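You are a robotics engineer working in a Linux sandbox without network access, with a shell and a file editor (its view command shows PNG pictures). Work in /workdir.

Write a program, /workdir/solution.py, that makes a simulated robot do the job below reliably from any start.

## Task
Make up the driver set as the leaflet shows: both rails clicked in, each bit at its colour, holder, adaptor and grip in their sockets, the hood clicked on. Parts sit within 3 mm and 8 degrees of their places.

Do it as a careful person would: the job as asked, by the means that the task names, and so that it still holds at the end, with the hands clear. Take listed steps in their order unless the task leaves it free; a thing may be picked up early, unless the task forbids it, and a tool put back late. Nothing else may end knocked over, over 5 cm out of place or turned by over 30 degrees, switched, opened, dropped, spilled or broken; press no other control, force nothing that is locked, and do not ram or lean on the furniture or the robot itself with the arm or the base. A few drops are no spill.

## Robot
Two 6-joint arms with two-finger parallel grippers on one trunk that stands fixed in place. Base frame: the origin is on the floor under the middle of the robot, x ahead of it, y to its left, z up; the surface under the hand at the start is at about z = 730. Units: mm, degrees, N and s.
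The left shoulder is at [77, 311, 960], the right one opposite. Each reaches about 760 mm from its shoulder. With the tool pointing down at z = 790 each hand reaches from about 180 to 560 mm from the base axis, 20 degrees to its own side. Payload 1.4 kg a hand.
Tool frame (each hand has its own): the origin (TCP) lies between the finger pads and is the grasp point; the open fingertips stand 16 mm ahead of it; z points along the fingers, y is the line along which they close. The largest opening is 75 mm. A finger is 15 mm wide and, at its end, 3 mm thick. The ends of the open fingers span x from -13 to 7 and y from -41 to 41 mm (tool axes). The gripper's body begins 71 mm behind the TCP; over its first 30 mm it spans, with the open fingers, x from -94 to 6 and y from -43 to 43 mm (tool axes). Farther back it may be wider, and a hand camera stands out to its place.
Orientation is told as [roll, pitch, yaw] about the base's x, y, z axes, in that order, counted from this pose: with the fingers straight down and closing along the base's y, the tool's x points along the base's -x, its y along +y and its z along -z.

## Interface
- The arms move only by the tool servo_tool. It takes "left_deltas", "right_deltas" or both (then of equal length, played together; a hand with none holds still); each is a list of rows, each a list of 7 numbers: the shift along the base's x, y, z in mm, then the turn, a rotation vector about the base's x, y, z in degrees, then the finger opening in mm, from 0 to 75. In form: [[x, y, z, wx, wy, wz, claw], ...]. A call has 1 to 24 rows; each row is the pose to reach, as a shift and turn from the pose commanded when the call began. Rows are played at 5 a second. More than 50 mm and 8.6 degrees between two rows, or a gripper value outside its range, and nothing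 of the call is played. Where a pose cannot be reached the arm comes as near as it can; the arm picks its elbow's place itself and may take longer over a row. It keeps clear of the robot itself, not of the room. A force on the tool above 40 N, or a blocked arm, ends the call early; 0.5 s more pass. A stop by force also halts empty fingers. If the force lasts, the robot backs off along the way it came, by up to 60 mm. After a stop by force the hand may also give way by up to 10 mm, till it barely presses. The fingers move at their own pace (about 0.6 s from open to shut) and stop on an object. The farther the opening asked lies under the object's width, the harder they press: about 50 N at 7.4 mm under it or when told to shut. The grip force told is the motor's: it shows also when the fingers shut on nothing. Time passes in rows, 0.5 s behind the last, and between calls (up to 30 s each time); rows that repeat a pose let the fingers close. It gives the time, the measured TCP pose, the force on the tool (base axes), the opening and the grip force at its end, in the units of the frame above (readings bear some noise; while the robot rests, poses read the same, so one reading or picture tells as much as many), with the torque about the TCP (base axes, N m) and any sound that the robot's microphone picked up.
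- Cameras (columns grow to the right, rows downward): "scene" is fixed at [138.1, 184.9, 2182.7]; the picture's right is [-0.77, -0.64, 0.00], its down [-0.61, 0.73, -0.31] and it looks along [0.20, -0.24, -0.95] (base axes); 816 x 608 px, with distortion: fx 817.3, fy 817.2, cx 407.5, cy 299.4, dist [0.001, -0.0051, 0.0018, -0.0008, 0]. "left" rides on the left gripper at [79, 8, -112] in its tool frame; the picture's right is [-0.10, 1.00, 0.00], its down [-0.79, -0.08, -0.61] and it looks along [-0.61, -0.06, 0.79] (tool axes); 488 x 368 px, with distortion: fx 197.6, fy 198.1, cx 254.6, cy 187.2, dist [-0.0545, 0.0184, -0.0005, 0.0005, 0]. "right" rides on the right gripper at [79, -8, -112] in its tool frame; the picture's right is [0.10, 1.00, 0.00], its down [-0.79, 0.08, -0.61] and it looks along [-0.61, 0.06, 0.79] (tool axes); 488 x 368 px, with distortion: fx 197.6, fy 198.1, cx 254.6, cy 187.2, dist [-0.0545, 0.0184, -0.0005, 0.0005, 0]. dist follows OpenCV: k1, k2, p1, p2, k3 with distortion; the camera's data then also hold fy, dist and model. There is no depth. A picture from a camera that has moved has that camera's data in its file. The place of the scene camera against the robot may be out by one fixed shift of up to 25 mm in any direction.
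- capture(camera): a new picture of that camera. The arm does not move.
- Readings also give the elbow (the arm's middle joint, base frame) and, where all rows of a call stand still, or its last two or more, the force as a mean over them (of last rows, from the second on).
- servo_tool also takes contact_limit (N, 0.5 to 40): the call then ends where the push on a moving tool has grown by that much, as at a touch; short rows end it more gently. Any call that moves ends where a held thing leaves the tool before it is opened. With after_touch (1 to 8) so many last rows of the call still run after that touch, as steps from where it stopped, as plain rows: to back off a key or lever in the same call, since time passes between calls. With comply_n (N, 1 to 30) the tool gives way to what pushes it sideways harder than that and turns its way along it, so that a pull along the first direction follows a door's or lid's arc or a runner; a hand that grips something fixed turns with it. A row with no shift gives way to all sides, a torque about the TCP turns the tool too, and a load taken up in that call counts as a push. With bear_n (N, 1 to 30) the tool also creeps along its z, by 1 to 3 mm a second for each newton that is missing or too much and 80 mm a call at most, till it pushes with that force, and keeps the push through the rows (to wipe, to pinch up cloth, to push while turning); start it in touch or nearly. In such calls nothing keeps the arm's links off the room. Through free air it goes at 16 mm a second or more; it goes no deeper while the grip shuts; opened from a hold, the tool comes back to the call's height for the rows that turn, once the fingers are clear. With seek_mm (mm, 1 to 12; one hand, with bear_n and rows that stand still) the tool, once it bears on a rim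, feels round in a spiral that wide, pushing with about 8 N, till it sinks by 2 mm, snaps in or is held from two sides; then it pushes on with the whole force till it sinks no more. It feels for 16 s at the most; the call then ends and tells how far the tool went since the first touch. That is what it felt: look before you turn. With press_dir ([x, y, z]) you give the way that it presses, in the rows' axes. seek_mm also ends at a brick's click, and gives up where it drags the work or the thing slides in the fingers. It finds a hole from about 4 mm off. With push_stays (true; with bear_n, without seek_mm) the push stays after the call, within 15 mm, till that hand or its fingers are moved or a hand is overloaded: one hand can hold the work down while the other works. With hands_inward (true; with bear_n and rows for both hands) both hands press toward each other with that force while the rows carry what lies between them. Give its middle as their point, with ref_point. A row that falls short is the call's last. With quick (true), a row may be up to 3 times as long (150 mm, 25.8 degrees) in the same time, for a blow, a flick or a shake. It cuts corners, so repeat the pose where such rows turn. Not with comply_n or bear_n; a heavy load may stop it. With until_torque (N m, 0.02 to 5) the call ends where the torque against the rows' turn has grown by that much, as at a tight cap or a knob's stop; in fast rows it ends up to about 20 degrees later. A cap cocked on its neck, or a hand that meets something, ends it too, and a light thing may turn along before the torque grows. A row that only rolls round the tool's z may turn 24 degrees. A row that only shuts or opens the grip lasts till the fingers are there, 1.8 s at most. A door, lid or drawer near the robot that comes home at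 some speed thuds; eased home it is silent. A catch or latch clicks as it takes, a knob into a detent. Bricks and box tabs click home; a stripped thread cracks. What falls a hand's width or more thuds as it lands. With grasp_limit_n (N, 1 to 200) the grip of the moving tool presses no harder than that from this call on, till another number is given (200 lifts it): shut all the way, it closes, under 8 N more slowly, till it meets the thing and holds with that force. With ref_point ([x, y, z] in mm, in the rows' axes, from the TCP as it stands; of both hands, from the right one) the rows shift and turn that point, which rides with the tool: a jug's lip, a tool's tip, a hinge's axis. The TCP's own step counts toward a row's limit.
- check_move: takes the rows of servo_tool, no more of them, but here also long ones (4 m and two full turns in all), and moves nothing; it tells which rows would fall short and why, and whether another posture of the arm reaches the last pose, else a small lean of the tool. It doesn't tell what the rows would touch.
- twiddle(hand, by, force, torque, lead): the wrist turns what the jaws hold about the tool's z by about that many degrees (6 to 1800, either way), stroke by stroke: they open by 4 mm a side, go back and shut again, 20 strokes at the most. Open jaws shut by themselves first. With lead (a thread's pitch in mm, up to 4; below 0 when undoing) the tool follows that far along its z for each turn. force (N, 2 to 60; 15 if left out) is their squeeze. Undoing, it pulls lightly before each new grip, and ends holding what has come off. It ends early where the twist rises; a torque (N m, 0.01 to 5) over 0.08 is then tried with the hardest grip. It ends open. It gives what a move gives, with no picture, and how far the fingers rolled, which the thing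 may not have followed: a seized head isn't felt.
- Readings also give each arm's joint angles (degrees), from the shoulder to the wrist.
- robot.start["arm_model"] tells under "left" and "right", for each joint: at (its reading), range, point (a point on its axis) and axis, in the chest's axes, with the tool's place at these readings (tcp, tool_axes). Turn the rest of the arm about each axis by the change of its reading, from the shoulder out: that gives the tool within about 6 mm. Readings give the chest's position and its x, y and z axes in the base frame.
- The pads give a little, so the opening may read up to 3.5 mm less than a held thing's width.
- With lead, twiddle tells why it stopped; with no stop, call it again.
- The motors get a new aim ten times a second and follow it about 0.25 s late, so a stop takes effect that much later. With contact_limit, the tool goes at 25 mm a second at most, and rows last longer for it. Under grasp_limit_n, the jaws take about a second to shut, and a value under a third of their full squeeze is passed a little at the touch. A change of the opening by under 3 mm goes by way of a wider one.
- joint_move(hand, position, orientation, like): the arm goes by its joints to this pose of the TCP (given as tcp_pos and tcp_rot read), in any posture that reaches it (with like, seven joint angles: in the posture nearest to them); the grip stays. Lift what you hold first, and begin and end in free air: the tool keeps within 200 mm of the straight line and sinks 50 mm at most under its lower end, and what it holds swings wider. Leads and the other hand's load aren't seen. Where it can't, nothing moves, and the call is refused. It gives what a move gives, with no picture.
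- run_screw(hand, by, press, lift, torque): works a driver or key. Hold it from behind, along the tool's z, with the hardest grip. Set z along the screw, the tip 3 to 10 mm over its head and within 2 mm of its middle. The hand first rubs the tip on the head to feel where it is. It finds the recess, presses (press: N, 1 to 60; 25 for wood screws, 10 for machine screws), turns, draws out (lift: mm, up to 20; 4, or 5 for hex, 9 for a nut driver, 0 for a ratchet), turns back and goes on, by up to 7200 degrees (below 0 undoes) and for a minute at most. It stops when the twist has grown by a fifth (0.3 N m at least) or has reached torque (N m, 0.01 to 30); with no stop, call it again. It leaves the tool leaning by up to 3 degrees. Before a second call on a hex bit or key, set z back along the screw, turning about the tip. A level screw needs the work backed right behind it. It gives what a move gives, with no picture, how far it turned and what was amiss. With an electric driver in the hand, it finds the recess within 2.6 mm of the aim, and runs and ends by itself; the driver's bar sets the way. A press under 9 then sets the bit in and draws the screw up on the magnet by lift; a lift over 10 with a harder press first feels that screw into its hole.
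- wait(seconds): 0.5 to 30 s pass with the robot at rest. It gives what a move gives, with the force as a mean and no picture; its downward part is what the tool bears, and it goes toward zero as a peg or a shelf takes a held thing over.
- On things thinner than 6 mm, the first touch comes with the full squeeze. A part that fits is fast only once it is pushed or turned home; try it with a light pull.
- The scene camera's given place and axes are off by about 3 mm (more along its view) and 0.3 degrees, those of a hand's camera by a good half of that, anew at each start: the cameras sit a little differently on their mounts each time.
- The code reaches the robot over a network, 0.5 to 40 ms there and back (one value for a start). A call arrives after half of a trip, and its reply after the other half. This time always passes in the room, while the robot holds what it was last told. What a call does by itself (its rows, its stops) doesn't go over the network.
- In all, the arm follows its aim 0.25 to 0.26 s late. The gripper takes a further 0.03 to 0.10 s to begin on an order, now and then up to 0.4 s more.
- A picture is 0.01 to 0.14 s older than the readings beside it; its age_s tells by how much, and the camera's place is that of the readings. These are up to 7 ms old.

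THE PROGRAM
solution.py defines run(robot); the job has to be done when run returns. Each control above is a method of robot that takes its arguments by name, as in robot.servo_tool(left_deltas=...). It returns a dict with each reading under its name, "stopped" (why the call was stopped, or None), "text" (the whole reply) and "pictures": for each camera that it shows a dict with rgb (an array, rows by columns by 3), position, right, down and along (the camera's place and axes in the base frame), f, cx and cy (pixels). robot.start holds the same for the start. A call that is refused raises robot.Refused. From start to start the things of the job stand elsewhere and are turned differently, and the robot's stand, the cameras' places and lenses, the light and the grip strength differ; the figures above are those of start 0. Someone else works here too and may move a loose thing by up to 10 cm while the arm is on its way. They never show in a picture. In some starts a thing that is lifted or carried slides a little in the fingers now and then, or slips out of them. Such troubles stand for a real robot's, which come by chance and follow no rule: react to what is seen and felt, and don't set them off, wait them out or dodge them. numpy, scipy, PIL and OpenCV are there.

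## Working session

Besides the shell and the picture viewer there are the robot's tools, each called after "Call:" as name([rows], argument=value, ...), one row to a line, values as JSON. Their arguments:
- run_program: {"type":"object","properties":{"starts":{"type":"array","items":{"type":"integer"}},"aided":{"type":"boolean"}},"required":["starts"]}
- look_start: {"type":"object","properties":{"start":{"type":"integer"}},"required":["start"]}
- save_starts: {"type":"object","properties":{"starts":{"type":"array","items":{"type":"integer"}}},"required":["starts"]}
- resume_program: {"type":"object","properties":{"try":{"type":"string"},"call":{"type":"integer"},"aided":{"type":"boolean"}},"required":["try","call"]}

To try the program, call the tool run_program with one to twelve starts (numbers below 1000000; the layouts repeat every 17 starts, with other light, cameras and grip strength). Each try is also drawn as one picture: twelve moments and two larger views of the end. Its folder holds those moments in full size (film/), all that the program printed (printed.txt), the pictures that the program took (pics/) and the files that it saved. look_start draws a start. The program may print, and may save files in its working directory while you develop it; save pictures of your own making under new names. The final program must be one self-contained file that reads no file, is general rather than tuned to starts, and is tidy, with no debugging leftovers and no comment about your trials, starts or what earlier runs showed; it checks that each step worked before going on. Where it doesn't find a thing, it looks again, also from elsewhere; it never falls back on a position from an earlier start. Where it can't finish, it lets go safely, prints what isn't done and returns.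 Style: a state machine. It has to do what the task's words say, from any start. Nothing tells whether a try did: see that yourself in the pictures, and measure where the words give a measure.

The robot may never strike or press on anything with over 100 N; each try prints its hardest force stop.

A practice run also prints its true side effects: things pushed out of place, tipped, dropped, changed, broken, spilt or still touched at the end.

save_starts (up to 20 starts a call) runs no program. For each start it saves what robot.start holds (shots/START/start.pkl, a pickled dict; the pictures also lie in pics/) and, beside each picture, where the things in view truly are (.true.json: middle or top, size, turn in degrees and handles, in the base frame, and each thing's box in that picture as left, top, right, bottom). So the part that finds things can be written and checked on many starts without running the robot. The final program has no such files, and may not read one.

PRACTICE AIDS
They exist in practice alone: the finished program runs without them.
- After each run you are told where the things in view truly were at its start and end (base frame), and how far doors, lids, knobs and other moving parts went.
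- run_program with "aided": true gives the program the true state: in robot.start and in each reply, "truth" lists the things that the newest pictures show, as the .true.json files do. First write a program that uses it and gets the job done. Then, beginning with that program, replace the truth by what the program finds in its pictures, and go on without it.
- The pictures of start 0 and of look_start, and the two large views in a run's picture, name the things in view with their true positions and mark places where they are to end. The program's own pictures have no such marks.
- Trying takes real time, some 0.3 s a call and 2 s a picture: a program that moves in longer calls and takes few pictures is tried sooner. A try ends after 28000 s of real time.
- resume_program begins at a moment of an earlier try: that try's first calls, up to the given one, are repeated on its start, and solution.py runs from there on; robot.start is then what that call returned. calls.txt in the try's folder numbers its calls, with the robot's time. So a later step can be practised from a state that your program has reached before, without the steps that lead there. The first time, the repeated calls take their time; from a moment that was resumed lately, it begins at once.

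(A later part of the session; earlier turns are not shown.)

```bash
cd /workdir; cat src/30_vision.py src/32_relief.py src/34_kinds.py
```

```text
# ---------------------------------------------------------------------------------------------
# Vision: the edges of the models are matched to the edges in a picture.
# ---------------------------------------------------------------------------------------------

TAP = 0.5                                   # spacing of the readings across an edge, px
TAPS = (np.arange(16) - 7.5) * TAP
NEAR = 15.0                                 # nothing closer to a camera is looked at
GAMMA = 2.2                                 # of the cameras


def slope_filter(count, blur):
    """Takes readings across an edge to their blurred slope."""
    gaps = (np.arange(count - 1)[:, None] - np.arange(count - 1)[None, :]) * TAP
    smooth = np.exp(-0.5 * (gaps / blur) ** 2) * TAP / (blur * np.sqrt(2 * np.pi))
    return (smooth @ np.diff(np.eye(count), axis=0) / TAP).astype(np.float32)


def as_light(colours):
    """Runs of colours as amounts of light, in which a lens blurs evenly, on about their own scale."""
    level = colours.mean(axis=(-2, -1), keepdims=True) + 8
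    return level / GAMMA * ((colours + 8) / level) ** GAMMA


class View:
    """An undistorted picture. Its camera sits at mount on a carrier (a tool) whose pose is frame."""

    def __init__(self, picture, frame=None, mount=None):
        lens = np.array([[picture["f"], 0, picture["cx"]], [0, picture.get("fy", picture["f"]), picture["cy"]],
                         [0, 0, 1]])
        rows, columns = picture["rgb"].shape[:2]
        self.f, self.centre = float(picture["f"]), np.array([picture["cx"] + 16.0, picture["cy"] + 12.0])
        plain = np.array([[self.f, 0, self.centre[0]], [0, self.f, self.centre[1]], [0, 0, 1]])
        mx, my = cv2.initUndistortRectifyMap(lens, np.asarray(picture.get("dist", np.zeros(5)), float), None,
                                             plain, (columns + 32, rows + 24), cv2.CV_32FC1)
        self.image = cv2.remap(picture["rgb"].astype(np.float32), mx, my, cv2.INTER_CUBIC,
                               borderMode=cv2.BORDER_REPLICATE).clip(0, 255)
        self.valid = (mx > 4) & (my > 4) & (mx < columns - 5) & (my < rows - 5)
        self.frame = camera_pose(picture) if frame is None else frame
        self.mount = np.eye(4) if mount is None else mount
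        self.play, self.blurred = None, {}

    @property
    def camera(self):
        return self.frame @ self.mount

    def fixed(self):
        view = copy.copy(self)
        view.play = None
        return view

    def placing(self, body):
        """The pose of a body in the camera's frame."""
        return inverse(self.mount if body.on_hand else self.camera) @ body.frame

    def pixels(self, points):
        return points[..., :2] / np.maximum(points[..., 2:], NEAR) * self.f + self.centre

    def project(self, points):
        return self.pixels(carry(inverse(self.camera), points))

    def inside(self, pixels):
        at = np.clip(np.round(pixels), 0, np.array(self.valid.shape[::-1]) - 1).astype(int)
        return self.valid[at[..., 1], at[..., 0]]

    def read(self, pixels, image=None):
        grid = pixels.astype(np.float32)
        return cv2.remap(self.image if image is None else image, grid[..., 0], grid[..., 1], cv2.INTER_LINEAR,
                         borderMode=cv2.BORDER_REPLICATE)

    def slopes(self, blur):
        """The picture's slopes to the right and downward, scaled so that a clear edge has length 1."""
        if blur not in self.blurred:
            soft = cv2.GaussianBlur(self.image, (0, 0), blur)
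            both = np.dstack([cv2.Sobel(soft, cv2.CV_32F, 1, 0), cv2.Sobel(soft, cv2.CV_32F, 0, 1)]) / 8
            size = np.sqrt(np.sum(both ** 2, axis=2, keepdims=True))
            self.blurred[blur] = both / (size + 7.0 / blur) * self.valid[..., None]
        return self.blurred[blur]

    def ground(self, pixels, height):
        """Where the rays of these pixels meet a level plane."""
        flat = (np.asarray(pixels, float) - self.centre) / self.f
        rays = np.concatenate([flat, np.ones(flat.shape[:-1] + (1,))], -1) @ self.camera[:3, :3].T
        return self.camera[:3, 3] + rays * (height - self.camera[2, 3]) / rays[..., 2:]

    def cast(self, bodies, pixels):
        """What the models show at these pixels: colour, depth, the body's number and its trust."""
        u, v = pixels.reshape(-1, 2).T.astype(np.float32)
        rays = np.c_[(u - self.centre[0]) / self.f, (v - self.centre[1]) / self.f, np.ones(len(u))]
        colour = np.tile(np.float32(UNKNOWN), (len(u), 1))
        depth, owner, trust = np.full(len(u), 1e5), np.full(len(u), -1), np.ones(len(u))
        for number, body in enumerate(bodies):
            placing = self.placing(body)
            eye, up = inverse(placing)[:3, 3], self.camera[2, :3] @ placing[:3, :3]
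            corners = carry(placing, body.shape.corners)
            drawn, first = self.pixels(corners), body.shape.first_corner
            low, high = np.minimum.reduceat(drawn, first), np.maximum.reduceat(drawn, first)
            cut = np.minimum.reduceat(corners[:, 2], first) < NEAR
            low[cut], high[cut] = -1e5, 1e5
            wanted = ((np.maximum.reduceat(corners[:, 2], first) > NEAR) & (low[:, 0] < u.max())
                      & (high[:, 0] > u.min()) & (low[:, 1] < v.max()) & (high[:, 1] > v.min()))
            for k in np.flatnonzero(wanted):
                piece = body.shape.pieces[k]
                near = np.flatnonzero((u > low[k, 0]) & (u < high[k, 0]) & (v > low[k, 1]) & (v < high[k, 1]))
                if not len(near):
                    continue
                rate = (piece.normals @ placing[:3, :3].T) @ rays[near].T + 1e-12
                reach = (piece.offsets - piece.normals @ eye)[:, None] / rate
                entries = np.where(rate < 0, reach, -1e9)
                entry = entries.max(0)
                hit = (entry < np.where(rate > 0, reach, 1e9).min(0)) & (entry > 0) & (entry < depth[near])
                near = near[hit]
                lit = (piece.normals @ up).clip(0)[entries[:, hit].argmax(0)]
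                colour[near] = np.c_[1 - lit, lit] @ piece.colours
                depth[near], owner[near], trust[near] = entry[hit], number, piece.trust
        size = pixels.shape[:-1]
        return colour.reshape(size + (3,)), depth.reshape(size), owner.reshape(size), trust.reshape(size)


def camera_pose(picture):
    axes = np.column_stack([picture["right"], picture["down"], picture["along"]])
    return pose(picture["position"], Rotation.from_matrix(axes).as_matrix())


class Edges:
    """Points on the model edges that a view should show, with the change of colour across each."""

    def __init__(self, view, bodies, spacing=3.0):
        found = [self.along_edges(view, body, spacing) + (number,) for number, body in enumerate(bodies)
                 if body.used]
        local, seen, across, weight = (np.concatenate([f[k] for f in found]) for k in range(4))
        owner = np.concatenate([np.full(len(f[0]), f[4]) for f in found])
        keep = np.zeros(len(local), bool)
        slope = np.zeros((len(local), len(TAPS) - 1, 3), np.float32)
        pixels = view.pixels(seen)
        if len(local):
            colour, depth, shown, trust = view.cast(bodies, pixels[:, None] + TAPS[:, None] * across[:, None])
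            gap = np.abs(depth[:, 7:9] - seen[:, 2:]) < 1.0 + 2.0 * seen[:, 2:] / view.f
            keep = (gap & (shown[:, 7:9] == owner[:, None])).any(1) & (trust[:, 3:-3].min(1) > 0)
            keep &= np.linalg.norm(colour[:, 7] - colour[:, 8], axis=1) > 12
            slope = slope_filter(len(TAPS), 0.9) @ as_light(colour)
            slope *= np.exp(-0.5 * ((TAPS[1:] - TAP / 2) / 1.6) ** 2).astype(np.float32)[:, None]
        self.local, self.pixels, self.across = local[keep], pixels[keep], across[keep]
        self.weight, self.owner, self.slope = weight[keep], owner[keep], slope[keep]

    @staticmethod
    def along_edges(view, body, spacing):
        shape, placing = body.shape, view.placing(body)
        facing = (shape.normals @ inverse(placing)[:3, 3] > shape.offsets)[shape.faces]
        ends = carry(placing, shape.ends)
        drawn = (facing[:, 0] != facing[:, 1]) | (shape.sharp & facing[:, 0])
        drawn &= (shape.trust > 0) & (ends[:, :, 2].max(1) > NEAR)
        ends, trust = ends[drawn], shape.trust[drawn]
        run = ends[:, 1] - ends[:, 0]
        for k in (0, 1):
            behind = ends[:, k, 2] < NEAR
            ends[behind, k] += run[behind] * ((NEAR - ends[behind, k, 2]) / run[behind, 2])[:, None]
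        flat = view.pixels(ends)
        span = np.linalg.norm(flat[:, 1] - flat[:, 0], axis=1)
        gap = np.where(span > 150, 2.5 * spacing, spacing)
        counts = np.diff(np.floor(np.r_[0, np.cumsum(span / gap)] + 0.5)).astype(int)
        edge = np.repeat(np.arange(len(span)), counts)
        share = (np.arange(len(edge)) - np.repeat(np.cumsum(counts) - counts, counts) + 0.5) / counts[edge]
        near, far = (1 - share) / ends[edge, 0, 2], share / ends[edge, 1, 2]
        seen = (ends[edge, 0] * near[:, None] + ends[edge, 1] * far[:, None]) / (near + far)[:, None]
        across = unit(flat[:, 1] - flat[:, 0])[edge][:, ::-1] * [1, -1]
        keep = view.inside(view.pixels(seen))
        return carry(inverse(placing), seen[keep]), seen[keep], across[keep], trust[edge][keep]

    def match(self, view, reach):
        """For each point: how far across its edge the picture shows it, and how alike (0 to 1)."""
        steps = int(round(reach / TAP))
        line = (np.arange(len(TAPS) + 2 * steps) - 7.5 - steps) * TAP
        colour = view.read(self.pixels[:, None] + line[:, None] * self.across[:, None])
        slope = slope_filter(len(line), 0.5) @ as_light(colour)
        windows = np.lib.stride_tricks.sliding_window_view(slope, len(TAPS) - 1, axis=1)
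        wanted = self.slope / np.linalg.norm(self.slope, axis=(1, 2), keepdims=True)
        answer = np.einsum("nsct,ntc->ns", windows, wanted)
        taper = np.exp(-0.5 * ((TAPS[1:] - TAP / 2) / 2.2) ** 2)
        power = np.einsum("nsct,t->ns", windows ** 2, taper)
        floor = 4.0 + 0.12 * np.linalg.norm(self.slope, axis=(1, 2))[:, None]
        alike = answer / np.sqrt(power + floor ** 2)
        peaks = (answer[:, 1:-1] >= answer[:, :-2]) & (answer[:, 1:-1] >= answer[:, 2:])
        liking = np.where(peaks, alike[:, 1:-1] - 0.12 * (np.arange(1 - steps, steps) / steps) ** 2, -1)
        best, rows = liking.argmax(1) + 1, np.arange(len(liking))
        left, middle, right = (answer[rows, best + k] for k in (-1, 0, 1))
        fine = np.clip((right - left) / np.maximum(2 * (2 * middle - left - right), 1e-6), -0.5, 0.5)
        return (best - steps + fine) * TAP, np.where(liking.max(1) > -1, alike[rows, best], 0).clip(0, 1)

    def motion(self, view, bodies, free):
        """Where the points are drawn now, and how they move in the picture with each free pose."""
        seen = np.zeros((len(self.local), 3))
        moves = np.zeros((len(self.local), 3, 6 * len(free)))
        for number, body in enumerate(bodies):
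            rows = np.flatnonzero(self.owner == number)
            if not len(rows):
                continue
            seen[rows] = carry(view.placing(body), self.local[rows])
            placed = carry(body.frame, self.local[rows])
            back = (view.mount if body.on_hand else view.camera)[:3, :3].T
            for k, item in enumerate(free):
                if item is body or (item is view and not body.on_hand):
                    arm = np.radians(placed - item.frame[:3, 3])
                    spin = np.stack([np.cross(axis, arm) for axis in np.eye(3)], axis=2)
                    both = np.concatenate([np.broadcast_to(np.eye(3), spin.shape), spin], axis=2)
                    moves[rows, :, 6 * k:6 * k + 6] = back @ both * (1 if item is body else -1)
        depth = np.maximum(seen[:, 2], NEAR)[:, None, None]
        return view.pixels(seen), view.f * (moves[:, :2] - seen[:, :2, None] / depth * moves[:, 2:]) / depth


def stiffness(play):
    """Weights of a pose's prior, from six spreads or from a full matrix of weights."""
    play = np.asarray(play, float)
    return np.diag(1 / play ** 2) if play.ndim == 1 else play


def fit(views, bodies, reaches=(4.0, 2.0), priors=None):
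    """Moves the free views and bodies till the models' edges lie on those of the pictures."""
    free = [item for item in views + bodies if item.play is not None]
    priors = priors or {}
    priors = [priors.get(item, item.frame) for item in free]
    held = np.zeros((6 * len(free),) * 2)
    for k, item in enumerate(free):
        held[6 * k:6 * k + 6, 6 * k:6 * k + 6] = stiffness(item.play)
    normal = held
    for reach in reaches:
        found = []
        for view in views:
            edges = Edges(view, bodies)
            if len(edges.local):
                offset, alike = edges.match(view, reach)
                found.append((view, edges, np.sum(edges.pixels * edges.across, axis=1) + offset, alike))
        tally = np.zeros((len(bodies), 2))
        for width in np.linspace(reach + 0.5, max(0.4 * reach, 1.0), 4):
            normal = held.copy()
            pull = held @ np.concatenate([step_between(i.frame, p) for i, p in zip(free, priors)] or [[]])
            tally[:] = 0
            for view, edges, target, alike in found:
                pixels, moves = edges.motion(view, bodies, free)
                slope = np.einsum("nc,nck->nk", edges.across, moves)
                miss = target - np.sum(pixels * edges.across, axis=1)
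                good = np.clip((alike - 0.35) / 0.4, 0, 1)
                weight = edges.weight * good * np.clip(1 - (miss / width) ** 2, 0, 1) ** 2 / (0.5 * width) ** 2
                normal += slope.T @ (slope * weight[:, None])
                pull += slope.T @ (miss * weight)
                np.add.at(tally, edges.owner, edges.weight[:, None] * np.c_[np.ones(len(miss)),
                                                                            good * (np.abs(miss) < 1.0)])
            if free:
                for item, step in zip(free, np.linalg.solve(normal, pull).reshape(-1, 6)):
                    item.frame = nudged(item.frame, step)
    for body, (seen, matched) in zip(bodies, tally):
        body.seen, body.match = seen, matched / max(seen, 1e-6)
    if free:
        spread = np.linalg.inv(normal)
        for k, item in enumerate(free):
            item.spread = spread[6 * k:6 * k + 6, 6 * k:6 * k + 6]


def edge_score(slopes, edges, pixels):
    """For each guess of where the edge points are drawn: how well the picture agrees, up to 1."""
    wanted = unit(edges.slope.sum(1))
    wanted = np.c_[wanted * edges.across[:, :1], wanted * edges.across[:, 1:]] * edges.weight[:, None]
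    at = np.clip(pixels + 0.5, 0, np.array(slopes.shape[1::-1]) - 1).astype(np.int32)
    there = slopes.reshape(-1, 6)[at[..., 1] * slopes.shape[1] + at[..., 0]]
    return there.reshape(len(at), -1) @ wanted.ravel().astype(np.float32) / edges.weight.sum()
< truncated lines 267-329 >
... piece.corners)
        low = np.clip(np.floor(corners[:, :2].min(0)), 0, self.height.shape).astype(int)
        high = np.clip(np.ceil(corners[:, :2].max(0)) + 1, 0, self.height.shape).astype(int)
        if (high <= low).any():
            return
        covered = np.zeros(high - low, np.uint8)
        cv2.fillConvexPoly(covered, cv2.convexHull(np.int32((corners[:, 1::-1] - low[::-1]) * 8)), 1, cv2.LINE_8, 3)
        x, y = np.ogrid[low[0]:high[0], low[1]:high[1]]
        top = np.full(covered.shape, corners[:, 2].max())
        for normal, offset in zip(piece.normals @ frame[:3, :3].T, piece.offsets):
            if normal[2] > 0.3:
                top = np.minimum(top, (offset + normal @ frame[:3, 3] - normal[0] * x - normal[1] * y) / normal[2])
        patch = self.height[low[0]:high[0], low[1]:high[1]]
        np.maximum(patch, top, out=patch, where=covered > 0, casting="unsafe")

    def cells(self, points):
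        at = np.clip(points[..., :2] - np.float32(self.corner[:2] - 0.5), 0, np.float32(self.height.shape) - 1)
        return at[..., 0].astype(np.int32), at[..., 1].astype(np.int32)

    def under(self, points):
        return self.height[self.cells(points)]

    def touches(self, points, grade):
        """Which points lack the clearance of their grade."""
        return points[..., 2] < self.grades[(grade, *self.cells(points))]

    def laid(self, part, frame):
        """The pose in which a part comes to rest from this one, lowered and tipped."""
        points, centre = carry(frame, part.shape.skin), carry(frame, part.middle)
        points = points[points[:, 2] < min(centre[2], points[:, 2].min() + 12)]
        rise, to_x, to_y = linprog([1, 0, 0], -np.c_[np.ones(len(points)), points[:, :2] - centre[:2]],
                                   points[:, 2] - self.under(points), bounds=[(None, None), (-0.5, 0.5), (-0.5, 0.5)]).x
        return nudged(pose(centre), np.r_[0, 0, rise, np.degrees([to_y, -to_x, 0])]) @ pose(-centre) @ frame


def hand_cloud():
    """Points on the shut hand, how each moves with the opening, and the grade of clearance it needs."""
    points, sides, grades = [], [], []
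    depths, fars, thicks = (-44.5, -12.2, 0, 10, TIP), (-60, -28.3, -17, -8.5, -TIP_HALF), (21.3, 7.3, 5, 3.6, TIP_THICK)
    for side, z in itertools.product((1, -1), (TIP, 12, 7, 2, -4, -12, -22, -33, -44.5)):
        far, thick = np.interp(z, depths, fars), np.interp(z, depths, thicks)
        across = np.linspace(TIP_HALF, far, 4 if z > 0 else 5)
        ring = [(x, side * thick, z) for x in across] + [(x, 0, z) for x in across[[0, -1]]]
        points, sides, grades = points + ring, sides + [side / 2] * len(ring), grades + [int(z < -5)] * len(ring)
    body = [(x, y, z) for x, y, z in lattice(np.linspace(-94, 8, 6), np.linspace(-46, 46, 5), (-64, -100))
            if abs(y) > 40 or abs(x + 43) > 45]
    body += [(50 * np.cos(a) - 44, 50 * np.sin(a), z) for a, z in lattice(np.arange(8) * np.pi / 4, (-140, -190, -240))]
    body += [(79, 0, -112) + turn(-EY * 37.6) @ corner for corner in lattice((-17, 17), (-25, 0, 25), (-22, 3))]
    body += [(25, 0, -145), (55, 0, -135)]
    return (np.float32(points + body), np.float32(np.outer(sides + [0] * len(body), EY)),
            np.array(grades + [2] * len(body)))


HAND, HAND_SPREAD, HAND_GRADES = hand_cloud()


def hand_at(tools, openings):
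    """The hand's cloud at each of these poses and openings."""
    return carry_each(tools, HAND + np.float32(openings).reshape(-1, 1, 1) * HAND_SPREAD)


def upward(tool):
    """The way out of a grasp: as steep as can be in the plane of the pads."""
    return unit(EZ - tool[2, 1] * tool[:3, 1])


def opened(tools, gap):
    """Where a hand with sloping jaws has to be so that its lower finger stays put as they open."""
    return shifted(tools, gap * np.clip(tools[..., 2:3, 1] / 0.25, -1, 1) * tools[..., :3, 1])


# ---------------------------------------------------------------------------------------------
# The parts: how each kind can lie, be held and go into its place.
# ---------------------------------------------------------------------------------------------

def jaws_at(point, axes, drop):
    """The tool's pose when its pads hold a point and their lowest corner is that far below it."""
    x, _, z = -upward(pose(axes=axes)) @ axes
    pad = 4.4 * x
    return pose(point - axes @ (pad, 0, (TIP * z + TIP_HALF * abs(x) - drop - pad * x) / z), axes)


class Grasps:
    """Ways to hold a part: the tool's pose on it, the jaws' width, a cost, whether the part may be seated
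    so, and whether this is one of the plain ways that are reckoned with for taking it anew."""

    def __init__(self, rows):
        self.rows = list(rows)
        self.tools, self.widths, self.costs, self.final, self.plain = (np.array(column) for column in zip(*self.rows))

    def only(self, chosen):
        return Grasps(itertools.compress(self.rows, chosen))


class Part(Body):
    """A loose thing. In the case its foot goes to seat, passing the rim of its place at the height entry."""

    def __init__(self, name, shape, seat, entry):
        super().__init__(shape, None)
        self.name, self.seat, self.entry = name, pose(seat, turn(-90 * EZ)), entry
        self.middle, self.span = np.array([0, 0, shape.cloud[:, 2].max() / 2]), np.ptp(shape.cloud[:, 0])
        self.found = self.seated = self.askew = self.keyed = self.racked = False
        self.anchor = self.rail = self.lead_in = self.lost_at = None
        self.misses, self.rivals, self.refuted, self.tries, self.searches = [], [], [], 0, 0
        self.free_shape = self.held_shape = shape

    @property
    def centre(self):
        return carry(self.frame, self.middle)

    def refuted_at(self, centre):
        """Whether the jaws have told that what stands there is something else."""
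        return any(length(centre - place) < 8 for place in self.refuted)

    def set_held(self, held):
        self.on_hand, self.shape = held, self.held_shape if held else self.free_shape

    def held_by(self, tool, final):
        """The grasp that the jaws end in when they shut at this pose on the part."""
        frame = self.squared(inverse(tool))
        return inverse(frame), self.breadth(frame), 0.0, final, False


class Peg(Part):
    """A round part that is held at its waist. lead_in: how far a six-sided foot goes in at any turn."""

    def __init__(self, name, shape, seat, entry, width, waist, lead_in=None):
        super().__init__(name, shape, seat, entry)
        self.width, self.waist, self.lead_in = width, waist, lead_in
        self.weights = np.array([1, 1, 0.25, 0.25, 0.25, 0.12 if lead_in else 0.02])
        self.lying = pose((-waist, 0, width / 2), turn(90 * EY))
        self.rests = [(np.eye(4), [0]), (self.lying, range(0, 360, 10))]

    def resting_play(self, frame, shift, spin):
        return np.array([shift, shift, 0.1, 0.3, 0.3, 0.01 if frame[2, 2] > 0.9 else spin])

    def doubles(self, frame):
        """This resting pose and those that look much like it."""
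        flipped = frame @ pose((0, 0, 2 * self.waist), turn(180 * EX))
        return [frame] if frame[2, 2] > 0.9 else [frame, flipped]

    def breadth(self, frame):
        return self.width

    def seats(self):
        """Turns about its axis at which it may go in."""
        return level_poses([(0, 0, 0)], range(0, 360, 60 if self.keyed else 20))

    def stages(self):
        """Poses in which it can rest, each with a pose from which it comes to rest so when it is let go."""
        return [(np.eye(4), np.eye(4)), (self.lying, self.lying)]

    def grasps(self):
        rows, radius = [], self.width / 2
        for heading, lean, drop in lattice(range(0, 360, 15), (-10, 0, 10, 20, 30, 40, 50), (9.5, 5.5)):
            tool = jaws_at((0, 0, self.waist), tool_axes(heading, lean), drop)
            rows.append((tool, self.width, 0.8 * (drop < 7), lean >= 0, drop > 7))
        for heading, lean, tilt, floor in lattice((0, 180), (-37, -33, -29, -25, -15, 0, 15, 25, 33, 38),
                                                  (0, 15, -15), (0.5, 2.8)):
            drop = (radius - floor - (radius + TIP_THICK) * abs(np.sin(np.radians(tilt)))) / np.cos(np.radians(tilt))
            if drop > 2.4:
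                tool = jaws_at((0, 0, radius), turn(EX * tilt) @ tool_axes(heading, lean), drop)
                rows.append((inverse(self.lying) @ tool, self.width, 0.5 + max(5 - drop, 0), False, tilt == 0))
        return Grasps(rows)

    def squared(self, frame):
        """A pose in the hand, made such as the shut jaws leave it."""
        waist, axis = carry(frame, (0, 0, self.waist)), frame[:3, 2]
        axes = turn(np.degrees(np.cross(axis, unit(axis * (1, 0, 1))))) @ frame[:3, :3]
        return pose(waist * (1, 0, 1) - axes[:, 2] * self.waist, axes)


class Block(Part):
    """A long box that is held across its width. floor: how far above its foot the fingers have to end."""

    def __init__(self, name, shape, seat, entry, size, floor, rolls=(0,)):
        super().__init__(name, shape, seat, entry)
        self.size, self.width, self.floor = size, size[1], floor
        self.weights = np.array([1, 0.8, 0.25, size[0] / 250, 0.3, size[0] / 140])
        self.rolls, self.faces = rolls, [self.rolled(roll) for roll in rolls]
        self.rests = [(face, np.arange(0, 360, 500 / size[0])) for face in self.faces[::2]]

    def rolled(self, angle):
        """Its pose on a floor when it is rolled about its length."""
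        cos, sin = np.abs(turn(EX * angle)[1:, 1])
        axes = turn(EX * angle)
        return pose(EZ * (self.size[1] * sin + self.size[2] * cos) / 2 - axes @ self.middle, axes)

    def resting_play(self, frame, shift, spin):
        return np.array([shift, shift, 0.1, 0.1, 0.1, spin * 50 / self.size[0]])

    def doubles(self, frame):
        """This resting pose and those that look much like it."""
        frames = np.array([frame @ pose(self.middle, turn(EX * roll)) @ pose(-self.middle) for roll in self.rolls])
        lows = carry_each(frames, self.shape.cloud)[..., 2].min(1)
        return shifted(frames, np.outer(lows[0] - lows, EZ))

    def breadth(self, frame):
        """How wide it is between the jaws at this pose in the hand."""
        return self.size[1 + int(abs(frame[1, 2]) > abs(frame[1, 1]))]

    def seats(self):
        return level_poses([(0, 0, 0)], (0, 180))

    def stages(self):
        return [(face, face) for face in self.faces]

    def grasps(self):
        rows, leans = [], (-12, 0, 10, 20, 28, 35) + (41,) * (self.size[2] < 30)
        for face in self.faces:
            upright = face is self.faces[0]
            wide, high = self.size[1:] if abs(face[2, 2]) > 0.5 else self.size[:0:-1]
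            level = {self.floor: 0.0, max(high - 26, 3.0): 0.0} if upright else {3.0: 0.0, high - 6.0: 0.7}
            for tilt in (0, 8, -8, 15, -15, 21, -21, 26, -26, 29, -29, 32, -32, 35, -35, 38, -38):
                cos, sin, side = np.cos(np.radians(tilt)), np.sin(np.radians(tilt)), np.copysign(0.5, tilt)
                ends = level if tilt == 0 else {max(high - (wide * abs(sin) + 11) / cos - 2, 0.4): 1.0}
                for (floor, cost), heading, lean, along in itertools.product(
                        ends.items(), (0, 180), leans, (0, 9, -9, 18, -18, 33, -33)):
                    near = np.array([along, -side * wide, floor + TIP_THICK * abs(sin)])
                    rise = high - near[2]
                    width, overlap = wide * cos + rise * abs(sin), rise * cos - wide * abs(sin)
                    if overlap > 1.0 and width < 69:
                        tipped = turn(EX * tilt)
                        point = near + tipped @ (0, side * width, 4)
                        tool = jaws_at(point, tipped @ tool_axes(heading, lean), 4)
                        rows.append((inverse(face) @ tool, width, cost + (along / 24) ** 2 + 12 * sin ** 2 + 8 / overlap,
                                     upright and floor >= self.floor and abs(along) < 20,
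                                     tilt == 0 and abs(along) in (0, 18 * (upright and floor >= self.floor))))
        return Grasps(rows)

    def squared(self, frame):
        """A pose in the hand, made such as the shut jaws leave it. Sloping jaws roll it about its lower edge."""
        across = frame[:3, 1 + int(abs(frame[1, 2]) > abs(frame[1, 1]))]
        roll = angle_between(across, EY * across[1])
        axes = turn(unit(np.cross(across, EY * across[1])) * roll) @ frame[:3, :3]
        corners = lattice([0], (-0.5, 0.5), (-0.5, 0.5)) * self.size * (roll > 6)
        pivot = max(corners, key=lambda corner: abs(frame[1, :3] @ corner) + 0.01 * frame[2, :3] @ corner)
        middle = carry(frame, self.middle + pivot) - axes @ pivot
        return pose(middle * (1, 0, 1) - axes @ self.middle, axes)


class Rail(Block):
    """It can lie on any long face. Only its holes tell which: clues are votes on the way that they face."""

    ROW = lattice(range(-33, 34, 11), [0], [14])            # its holes and the flats between them

    def __init__(self, y):
        super().__init__("rail", rail_shape(), (RAIL_X, y, PLATE), 5.1, (88, 16, 14), 7.0, (0, 180, 90, -90))
        self.clues = []

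    def votes(self, frames):
        return np.array([sum(vote for way, vote in self.clues if way @ frame[:3, 2] > 0.7) for frame in frames])

    @property
    def unread(self):
        """Whether it is still open which way its holes face."""
        votes = self.votes(self.doubles(self.frame))
        return votes.max() <= 0 and np.count_nonzero(votes) < 2

    def turn_right(self, allowed=lambda frame: True):
        """Of the allowed poses that look alike, takes on the one that fits the clues best."""
        frames = list(filter(allowed, self.doubles(self.frame))) or [self.frame]
        self.frame = frames[self.votes(frames).clip(-1, 9).argmax()]

    def stages(self):
        """It can also be let go on an edge, to tip over."""
        tips = (0, 34), (0, -34), (90, 28), (-90, -28)
        return super().stages() + [(self.rolled(roll), self.rolled(roll + lean)) for roll, lean in tips]


def set_of_parts():
    """The parts in the leaflet's order."""
    parts = [Rail(47), Rail(-47)]
    parts += [Peg(name + " bit", bit_shape(COLOURS[name]), (RAIL_X, y, 8), 12, 12, 31, 3) for name, y in BIT_PLACES.items()]
    parts.append(Peg("holder", holder_shape(), (SOCKET_X, 60, PLATE), 13, 12, 38, 2))
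    for number, (bit, colours) in enumerate(zip(parts[2:], COLOURS.values())):
        bit.rail, bit.held_shape = parts[number // 4], held_bit_shape(colours)
    for peg in parts[2:]:
        peg.racked = True
    return parts + [Peg("adaptor", adaptor_shape(), (SOCKET_X, 0, PLATE), 13, 13, 29, 2),
                    Peg("grip", grip_shape(), (SOCKET_X, -60, PLATE), 11.6, 20, 26),
                    Block("hood", hood_shape(), (LIP_X, 0, PLATE), 6.2, (200, 58, 60), 34.0)]
```

```bash
cd /workdir; sed -n 266,298p src/30_vision.py; sed -n 1,32p src/32_relief.py; cat src/36_finder.py
```

```text
    return there.reshape(len(at), -1) @ wanted.ravel().astype(np.float32) / edges.weight.sum()


def search(view, bodies, item, rounds=(4.0, 2.5, 1.5), seed=0):
    """Tries many poses of one view or body within its play and keeps the one that fits best."""
    edges = Edges(view, bodies, spacing=6.0 if item is view else 2.5)
    if len(edges.local) < 8:
        return
    pixels, moves = edges.motion(view, bodies, [item])
    moves = moves.reshape(-1, 6).astype(np.float32)
    held = stiffness(item.play)
    chance = np.random.default_rng(seed)
    centre, scatter = np.zeros(6), np.linalg.inv(held) * 1.5
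    for blur in rounds:
        slopes = view.slopes(blur)
        for _ in range(2):
            steps = np.vstack([centre, chance.multivariate_normal(centre, scatter, 500)])
            drawn = pixels.astype(np.float32) + (steps.astype(np.float32) @ moves.T).reshape(len(steps), -1, 2)
            score = edge_score(slopes, edges, drawn) - 0.002 * np.sum(steps @ held * steps, axis=1)
            best = steps[np.argsort(-score)[:20]]
            centre, scatter = best[0], np.cov(best.T) + 0.05 * scatter
    item.frame = nudged(item.frame, centre)


def sweep(view, bodies, body, frames, blur):
    """Puts a body at that one of the frames at which its edges fit the picture best, and tells how well."""
    edges, slopes = Edges(view, bodies, spacing=6.0), view.slopes(blur)
    if not len(edges.local):
        return 0.0
    scores = np.concatenate([edge_score(slopes, edges, view.pixels(carry_each(inverse(view.camera) @ some, edges.local)))
                             for some in np.array_split(frames, len(frames) // 1000 + 1)])
    body.frame = frames[scores.argmax()]
    return scores.max()


# ---------------------------------------------------------------------------------------------
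# Free room: a map of heights, and the hand as a cloud of points.
# ---------------------------------------------------------------------------------------------

TIP, TIP_HALF, TIP_THICK = 16.2, 7.3, 3.5   # a fingertip: ahead of the TCP, half its width, its thickness
TRUNK = 200.0, 850.0                        # how far forward and how high the robot's stand is kept clear
MARGINS = ((1, 0.2), (3, 2.5), (9, 8.0), (20, 18.0))        # grades of clearance: sideways, upward


class Relief:
    """How high things stand around the board, as it is and widened by each grade of clearance."""

    def __init__(self, board, bodies):
        self.corner = np.r_[board.frame[:2, 3] - (400, 750), 0]
        self.height = np.full((850, 1500), board.frame[2, 3] - BOARD_THICK, np.float32)
        self.height[:max(int(TRUNK[0] - self.corner[0]), 0)] = TRUNK[1]
        for body in bodies:
            for piece in body.shape.bulk:
                self.add(piece, shifted(body.frame, -self.corner))
        grown, done, self.grades = self.height, 0, []
        for sideways, upward in MARGINS:
            size = (2 * (sideways - done) + 1,) * 2
            grown = cv2.dilate(grown, cv2.getStructuringElement(cv2.MORPH_ELLIPSE if sideways < 10 else 0, size))
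            self.grades.append(grown + np.float32(upward))
            done = sideways
        self.grades = np.array(self.grades)

    def add(self, piece, frame):
        corners = carry(frame, piece.corners)
        low = np.clip(np.floor(corners[:, :2].min(0)), 0, self.height.shape).astype(int)


# ---------------------------------------------------------------------------------------------
# Finding parts: first by colours that nothing known explains, then by their edges.
# ---------------------------------------------------------------------------------------------

SIGHT, CLOSE_SIGHT = 300.0, 250.0           # how far off a part is made out on open ground, and among other things
LEANING_PLAY = np.array([2, 2, 1, 3, 3, 3])
LENIENT = np.float32([0.7, 0.55, 0.55, 0.55])       # a part's colours are less sure than the background's


def tones(colours):
    """Colours as brightness and tint, scaled so that 1 is a plain difference."""
    colours = np.float32(colours) + 10
    total = colours.sum(-1, keepdims=True)
    return np.concatenate([np.log(total) / 0.4, colours / total / 0.035], -1)


def apart(these, those):
    gap = these - those
    return np.sqrt(np.einsum("...c,...c->...", gap, gap))


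def colour_gain(view, bodies):
    """How the camera renders each colour, told by the board's wood."""
    grid = lattice(*(range(0, size, 6) for size in view.valid.shape[::-1]))[None]
    wood = view.inside(grid) & (np.abs(view.cast(bodies, grid)[0] - WOOD) < 1).all(-1)
    return np.median(view.read(grid)[wood], axis=0) / WOOD if wood.sum() > 30 else np.ones(3)


def presence(view, bodies, body, gain):
    """How much more the picture's colours are those of a body than those of what lies behind it."""
    pixels = view.project(carry(body.frame, body.shape.cloud))
    grid = lattice(*np.linspace(pixels.min(0), pixels.max(0), 25).T)[None]
    own, _, owner, trust = view.cast(bodies + [body], grid)
    mine = (owner == len(bodies)) & view.inside(grid) & (trust > 0.12)
    shown, own, behind = (tones(colours[mine]) for colours in (view.read(grid) / gain, own, view.cast(bodies, grid)[0]))
    return np.sum(apart(shown, behind).clip(0, 3) - apart(shown * LENIENT, own * LENIENT).clip(0, 3)) / (len(own) + 1)


class Finder:
    """What one view shows besides the known bodies, of which the board is the first."""

    def __init__(self, view, bodies, ground):
        self.view, self.bodies, self.ground, self.top = view, list(bodies), ground, bodies[0].frame[2, 3]
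        self.holes = bodies[0].frame @ level_poses([hole + (0,) for hole in RACK_HOLES + STAND_HOLES], [-90])
        rows, columns = view.valid.shape
        self.grid = np.stack(np.meshgrid(np.arange(0, columns, 2.0), np.arange(0, rows, 2.0)), -1)
        drawn, _, owner, _ = view.cast(bodies, self.grid)
        soft = cv2.GaussianBlur(view.image, (0, 0), 0.7)
        coarse, valid = soft[::2, ::2], view.valid[::2, ::2]
        gain = colour_gain(view, bodies)
        table = valid & (owner < 0) & (apart(tones(coarse / gain), tones(UNKNOWN)) < 2)
        if table.sum() > 300:
            drawn[owner < 0] = np.median(coarse[table], axis=0) / gain
        self.tones, self.unlikes = tones(soft / gain), {}
        self.odd = apart(self.tones, tones(cv2.medianBlur(np.uint8(soft), 61) / gain))
        expected = tones(np.pad(drawn.repeat(2, 0).repeat(2, 1), ((2, 2), (2, 2), (0, 0)), "edge"))
        for down, right in itertools.product((0, 2, 4), repeat=2):
            self.odd = np.minimum(self.odd, apart(self.tones, expected[down:down + rows, right:right + columns]))
        self.open = view.valid & ~self.widened(np.isin(owner, [k for k, body in enumerate(bodies) if body.on_hand]))
        self.odd[self.widened(np.isin(owner, [k for k, body in enumerate(bodies)
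                                              if isinstance(body, Part) and body.shape.bulk == body.shape.pieces]))] = 0
        self.known = Edges(view, bodies, 2.0)
        offset, alike = self.known.match(view, 2.0)
        self.confirmed = (alike > 0.6) & (np.abs(offset) < 1.2)
        explained = np.zeros((rows, columns), np.uint8)
        explained[tuple(np.round(self.known.pixels[self.confirmed]).astype(int).T[::-1])] = 1
        self.rest = copy.copy(view)         # the view without the edges that are explained
        self.rest.blurred = {1.5: view.slopes(1.5) * (1 - cv2.dilate(explained, np.ones((5, 5))))[..., None]}

    def widened(self, mask):
        """A mask on the coarse grid, as one on the picture with a small rim."""
        rows, columns = self.view.valid.shape
        return cv2.dilate(np.uint8(mask), np.ones((3, 3))).repeat(2, 0).repeat(2, 1)[:rows, :columns] > 0

    def unlike(self, colour):
        if tuple(colour) not in self.unlikes:
            self.unlikes[tuple(colour)] = apart(self.tones * LENIENT, tones(colour) * LENIENT).clip(0.6)
        return self.unlikes[tuple(colour)]

    def speaks_for(self, piece):
        """How much each pixel speaks for this piece. A thin red one shows only as a line of its tint."""
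        if np.ptp(piece.corners, axis=0).min() < 2.5:
            line = cv2.morphologyEx(self.tones[..., 1] - self.tones[..., 2], cv2.MORPH_TOPHAT, np.ones((7, 7)))
            return cv2.dilate(3 * line * (self.odd > 0.25) - 1, np.ones((3, 3)))
        return np.minimum(self.odd, 2.5) - np.minimum(self.unlike(piece.colours[0]), self.unlike(piece.colours[-1]))

    def evidence(self, part):
        """Points inside the part, their pieces and weights, and each piece's picture of what speaks for it."""
        pieces = [piece for piece in part.shape.pieces if piece.trust > 0.5 and np.ptp(piece.corners, axis=0).min() > 1]
        samples = [piece.samples() for piece in pieces]
        which = np.repeat(np.arange(len(pieces)), [len(points) for points in samples])
        weights = np.array([1.0 + (np.ptp(piece.corners, axis=0)[:2].min() > 11) for piece in pieces])[which]
        maps = np.clip([self.speaks_for(piece) for piece in pieces], -1, 1.5) * self.open
        return np.vstack(samples), which, weights / weights.sum(), maps

    def likeness(self, evidence, frames):
        """How well the colours fit the part at each frame, as far as it is in sight."""
        points, which, weights, maps = evidence
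        pixels = self.view.pixels(carry_each(inverse(self.view.camera) @ frames, points))
        at = np.clip(pixels + 0.5, 0, np.float32(self.open.shape[::-1]) - 1).astype(np.int32)
        return maps[which, at[..., 1], at[..., 0]] @ weights / (self.open[at[..., 1], at[..., 0]] @ weights).clip(0.6)

    def guesses(self, part, evidence, floors):
        """The part in each of its rests at each pixel that has its colours."""
        points, which, weights, maps = evidence
        main = np.bincount(which, weights).argmax()
        anchor = points[which == main].mean(0)
        strength = cv2.blur(maps[main].clip(0), (5, 5))[::2, ::2]
        rays = self.view.ground(self.grid, self.top + anchor[2] / 2) - self.view.camera[:3, 3]
        strength[(np.linalg.norm(rays, axis=-1) > SIGHT + 25) | (rays @ self.view.camera[:3, 2] < 0)] = 0
        pixels = self.grid[strength > max(0.15, np.sort(strength, axis=None)[-600])]
        for (rest, headings), (floor, within) in itertools.product(part.rests, floors):
            held = carry(rest, anchor)
            places = self.view.ground(pixels, self.top + floor + held[2]) - EZ * held[2]
            places = places[np.abs(self.ground.under(places) - self.top - floor) < within]
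            for some in np.array_split(places, len(places) * len(headings) // 4000 + 1) if len(places) else []:
                yield level_poses(some, headings) @ shifted(rest, -held * (1, 1, 0))

    @staticmethod
    def around(part, frame, count, shift, spin):
        """Poses spread evenly about this one: shifted on the floor and, if that shows, turned."""
        centre = carry(frame, part.middle)
        steps = (2 * qmc.Halton(3, scramble=False).random(count) - 1) * (shift, shift, spin * (np.ptp(part.rests[0][1]) > 0
                                                                                         or frame[2, 2] < 0.9))
        turns = pose(centre) @ level_poses([(0, 0, 0)], steps[:, 2]) @ pose(-centre)
        return shifted(turns @ frame, steps * (1, 1, 0))

    def leaning(self, part, frame):
        """The poses near this one in which the part would lean on uneven ground and that fit the edges best."""
        trial = Body(part.shape, frame)
        for count, shift, spin in ((110, 13, 14), (50, 4, 5)):
            level = nudged(trial.frame, np.r_[0, 0, 0, np.degrees(np.cross(trial.frame[:3, :3] @ frame[2, :3], EZ))])
            laid = np.array([self.ground.laid(part, some) for some in self.around(part, level, count, shift, spin)])
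            laid = laid[laid[:, 2, :3] @ frame[2, :3] < 0.999]
            if not len(laid):
                return []
            trial.frame = laid[len(laid) // 2]
            sweep(self.rest, [trial], trial, np.concatenate([self.around(part, some, 20, shift / 4, spin / 4) for some in laid]), 1.5)
        return part.doubles(trial.frame)

    def settle(self, part, start, evidence, in_hole=False, askew=False):
        """Fits the part from this pose and tells the merit of the fit."""
        trial = Body(part.shape, start, LEANING_PLAY if askew else part.resting_play(start, 0.7 if in_hole else 3, 6))
        scene = [body.backdrop() for body in self.bodies] + [trial]
        if not in_hole:
            search(self.view, scene, trial, rounds=(2.0, 1.2))
        fit([self.view], scene, (2.5, 1.5))
        cloud, trial.centre = carry(trial.frame, part.shape.cloud), carry(trial.frame, part.middle)
        trial.in_hole, trial.askew, trial.rivals = in_hole, askew, []
        trial.among = not in_hole and self.ground.under(cloud[cloud[:, 2] < cloud[:, 2].min() + 5]).max() > self.top + 4
        trial.colour = self.likeness(evidence, trial.frame[None])[0]
        drop = 0 if in_hole else np.abs(carry(self.ground.laid(part, trial.frame), part.shape.cloud) - cloud)[:, 2].mean()
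        oddity = 0.08 * askew + 0.05 * (1 - start[2, 2]) + np.clip((drop - 1.5) / 10, 0, 0.45)
        trial.merit = trial.match + min(len(evidence[0]) / 50, 0.5) * np.clip(trial.colour, in_hole - 1, 1) - oddity
        trial.rank = trial.merit + 0.3 * np.log1p(trial.seen * trial.match)
        trial.credible = self.credible(part, trial)
        return trial

    def credible(self, part, trial):
        """Whether the fit is good, near and in plain sight, and the edges that it would hide are hidden indeed."""
        cloud = carry(trial.frame, part.shape.cloud)
        pixels = np.clip(self.view.project(cloud) + 0.5, 0, np.array(self.open.shape[::-1]) - 1).astype(int)
        trial.sight = self.open[pixels[:, 1], pixels[:, 0]].mean()
        reach = length(cloud.mean(0) - self.view.camera[:3, 3])
        hidden = np.all([self.view.cast([trial], self.known.pixels + side * self.known.across)[2] == 0
                         for side in (-2, 2)], axis=0) if len(self.confirmed) else []
        trial.through = 0 if trial.in_hole else self.confirmed[hidden].sum() / (np.sum(hidden) + 4 + trial.seen / 10)
        trial.reach = reach  #D
        if trial.among and (trial.through > 0.25 or reach > CLOSE_SIGHT or trial.seen < 20):
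            return False
        return (trial.sight > 0.7 and (trial.through < 0.35 or trial.match > 0.8 or trial.merit > 1.1)
                and reach < SIGHT and trial.seen > 8 and trial.match > 0.25 + min(trial.seen, 100) / 300 and trial.merit > 0.7)

    def in_holes(self, part):
        """The best fit of a part in the holes of the racks."""
        if not part.lead_in:
            return None
        evidence, near = self.evidence(part), self.view.inside(self.view.project(self.holes[:, :3, 3]))
        scores = np.where(near, self.likeness(evidence, self.holes), -9)
        enough = 0.2 if len(evidence[0]) > 15 else -2           # few points tell nothing against it
        trials = [self.settle(part, hole, evidence, True) for hole in self.holes[scores > enough]]
        return max((trial for trial in trials if trial.credible), key=lambda trial: trial.merit, default=None)

    def candidates(self, part, evidence, anywhere):
        """Poses at the places that have the part's colours, with a score for colours and edges."""
        batches = list(self.guesses(part, evidence, [(-BOARD_THICK, 2), (0, 4)] + [(9, 6)] * anywhere))
        if not batches:
            return
        frames, scores = np.concatenate(batches), np.concatenate([self.likeness(evidence, some) for some in batches])
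        centres, others = carry_each(frames, [part.middle])[:, 0], [body.backdrop() for body in self.bodies[:2]]
        for _ in range(50 if anywhere else 20):
            k = scores.argmax()
            if scores[k] < 0.12:
                break
            trial = Body(part.shape, frames[k])
            edges = sweep(self.rest, others + [trial], trial, self.around(part, frames[k], 300, 7, 12), 1.5)
            yield edges + 0.25 * min(self.likeness(evidence, trial.frame[None])[0], 1), trial.frame
            alike = (np.abs(frames[:, 2, 2] - frames[k, 2, 2]) < 0.5) | isinstance(part, Block)
            scores[alike & (np.linalg.norm(centres - centres[k], axis=1) < 14)] = -1

    def fits_on_floors(self, part, evidence, anywhere):
        """Fits from the best candidates; near uneven ground also askew."""
        ranked = sorted(self.candidates(part, evidence, anywhere), key=lambda pair: -pair[0])
        for score, frame in ranked[:6 if anywhere else 3]:
            if score < 0.6 * ranked[0][0]:
                break
            trials = [self.settle(part, start, evidence) for start in part.doubles(frame)]
            cloud = carry(frame, part.shape.cloud)
            floor = cloud[:, 2].min()
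            around = self.ground.under(cloud[cloud[:, 2] < floor + 5, None] + lattice((-8, 0, 8), (-8, 0, 8), [0]))
            if np.abs(around - floor).max() > 4 and 0.3 < max(trial.match for trial in trials) < 0.85:
                trials += [self.settle(part, start, evidence, askew=True) for start in self.leaning(part, frame)]
            yield from trials

    def on_floors(self, part, anywhere=False):
        """The best fit of a part on the table or the board, or also on what stands there.
        Its rivals, the poses that fit nearly as well, are tried first in the next view, each with its handicap."""
        if part.racked and not anywhere:
            return None
        evidence = self.evidence(part)
        trials = [self.settle(part, frame, evidence, askew=askew) for frame, askew, _ in part.rivals]
        for trial, (*_, handicap) in zip(trials, part.rivals):
            trial.rank += (0.6 - handicap) / 2
        if not any(trial.credible and trial.match > 0.68 for trial in trials):
            trials += self.fits_on_floors(part, evidence, anywhere)
        trials.sort(key=lambda trial: -trial.rank)
        best = next((trial for trial in trials if trial.credible and (anywhere or not trial.among)), None)
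        near = [trial for trial in trials if best and length(trial.centre - best.centre) < 30]
        if not near or (near[0] is not best and length(step_between(near[0].frame, best.frame)) > 8):
            return None
        if isinstance(part, Peg) and trials[0].rank > near[0].rank + 0.25:
            return None
        for trial in near:
            if trial.rank > best.rank - 0.6 and len(best.rivals) < 8 and all(
                    length(step_between(trial.frame, rival[0])) > 8 for rival in best.rivals):
                best.rivals.append((trial.frame, trial.askew, best.rank - trial.rank))
        return best

    def assign(self, parts, sought=None):
        """The parts that this view shows, each with its fit. The surest has the first claim to a place."""
        parts = list(parts)
        for spot in (self.in_holes, lambda part: self.on_floors(part, part is sought)):
            fits = {part: spot(part) for part in parts}
            while any(fits.values()):
                part = max((part for part in fits if fits[part]),
                           key=lambda part: fits[part].merit - part.refuted_at(fits[part].centre))
                best = fits.pop(part)
                parts.remove(part)
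                yield part, best
                covered = self.widened(self.view.cast([best], self.grid)[2] == 0)
                self.odd[covered] = 0
                self.bodies.append(best)
                self.holes = self.holes[np.linalg.norm(self.holes[:, :3, 3] - best.frame[:3, 3], axis=1) > 4]
                for other, trial in fits.items():
                    if trial and covered[self.widened(self.view.cast([trial], self.grid)[2] == 0)].any():
                        fits[other] = spot(other)
```

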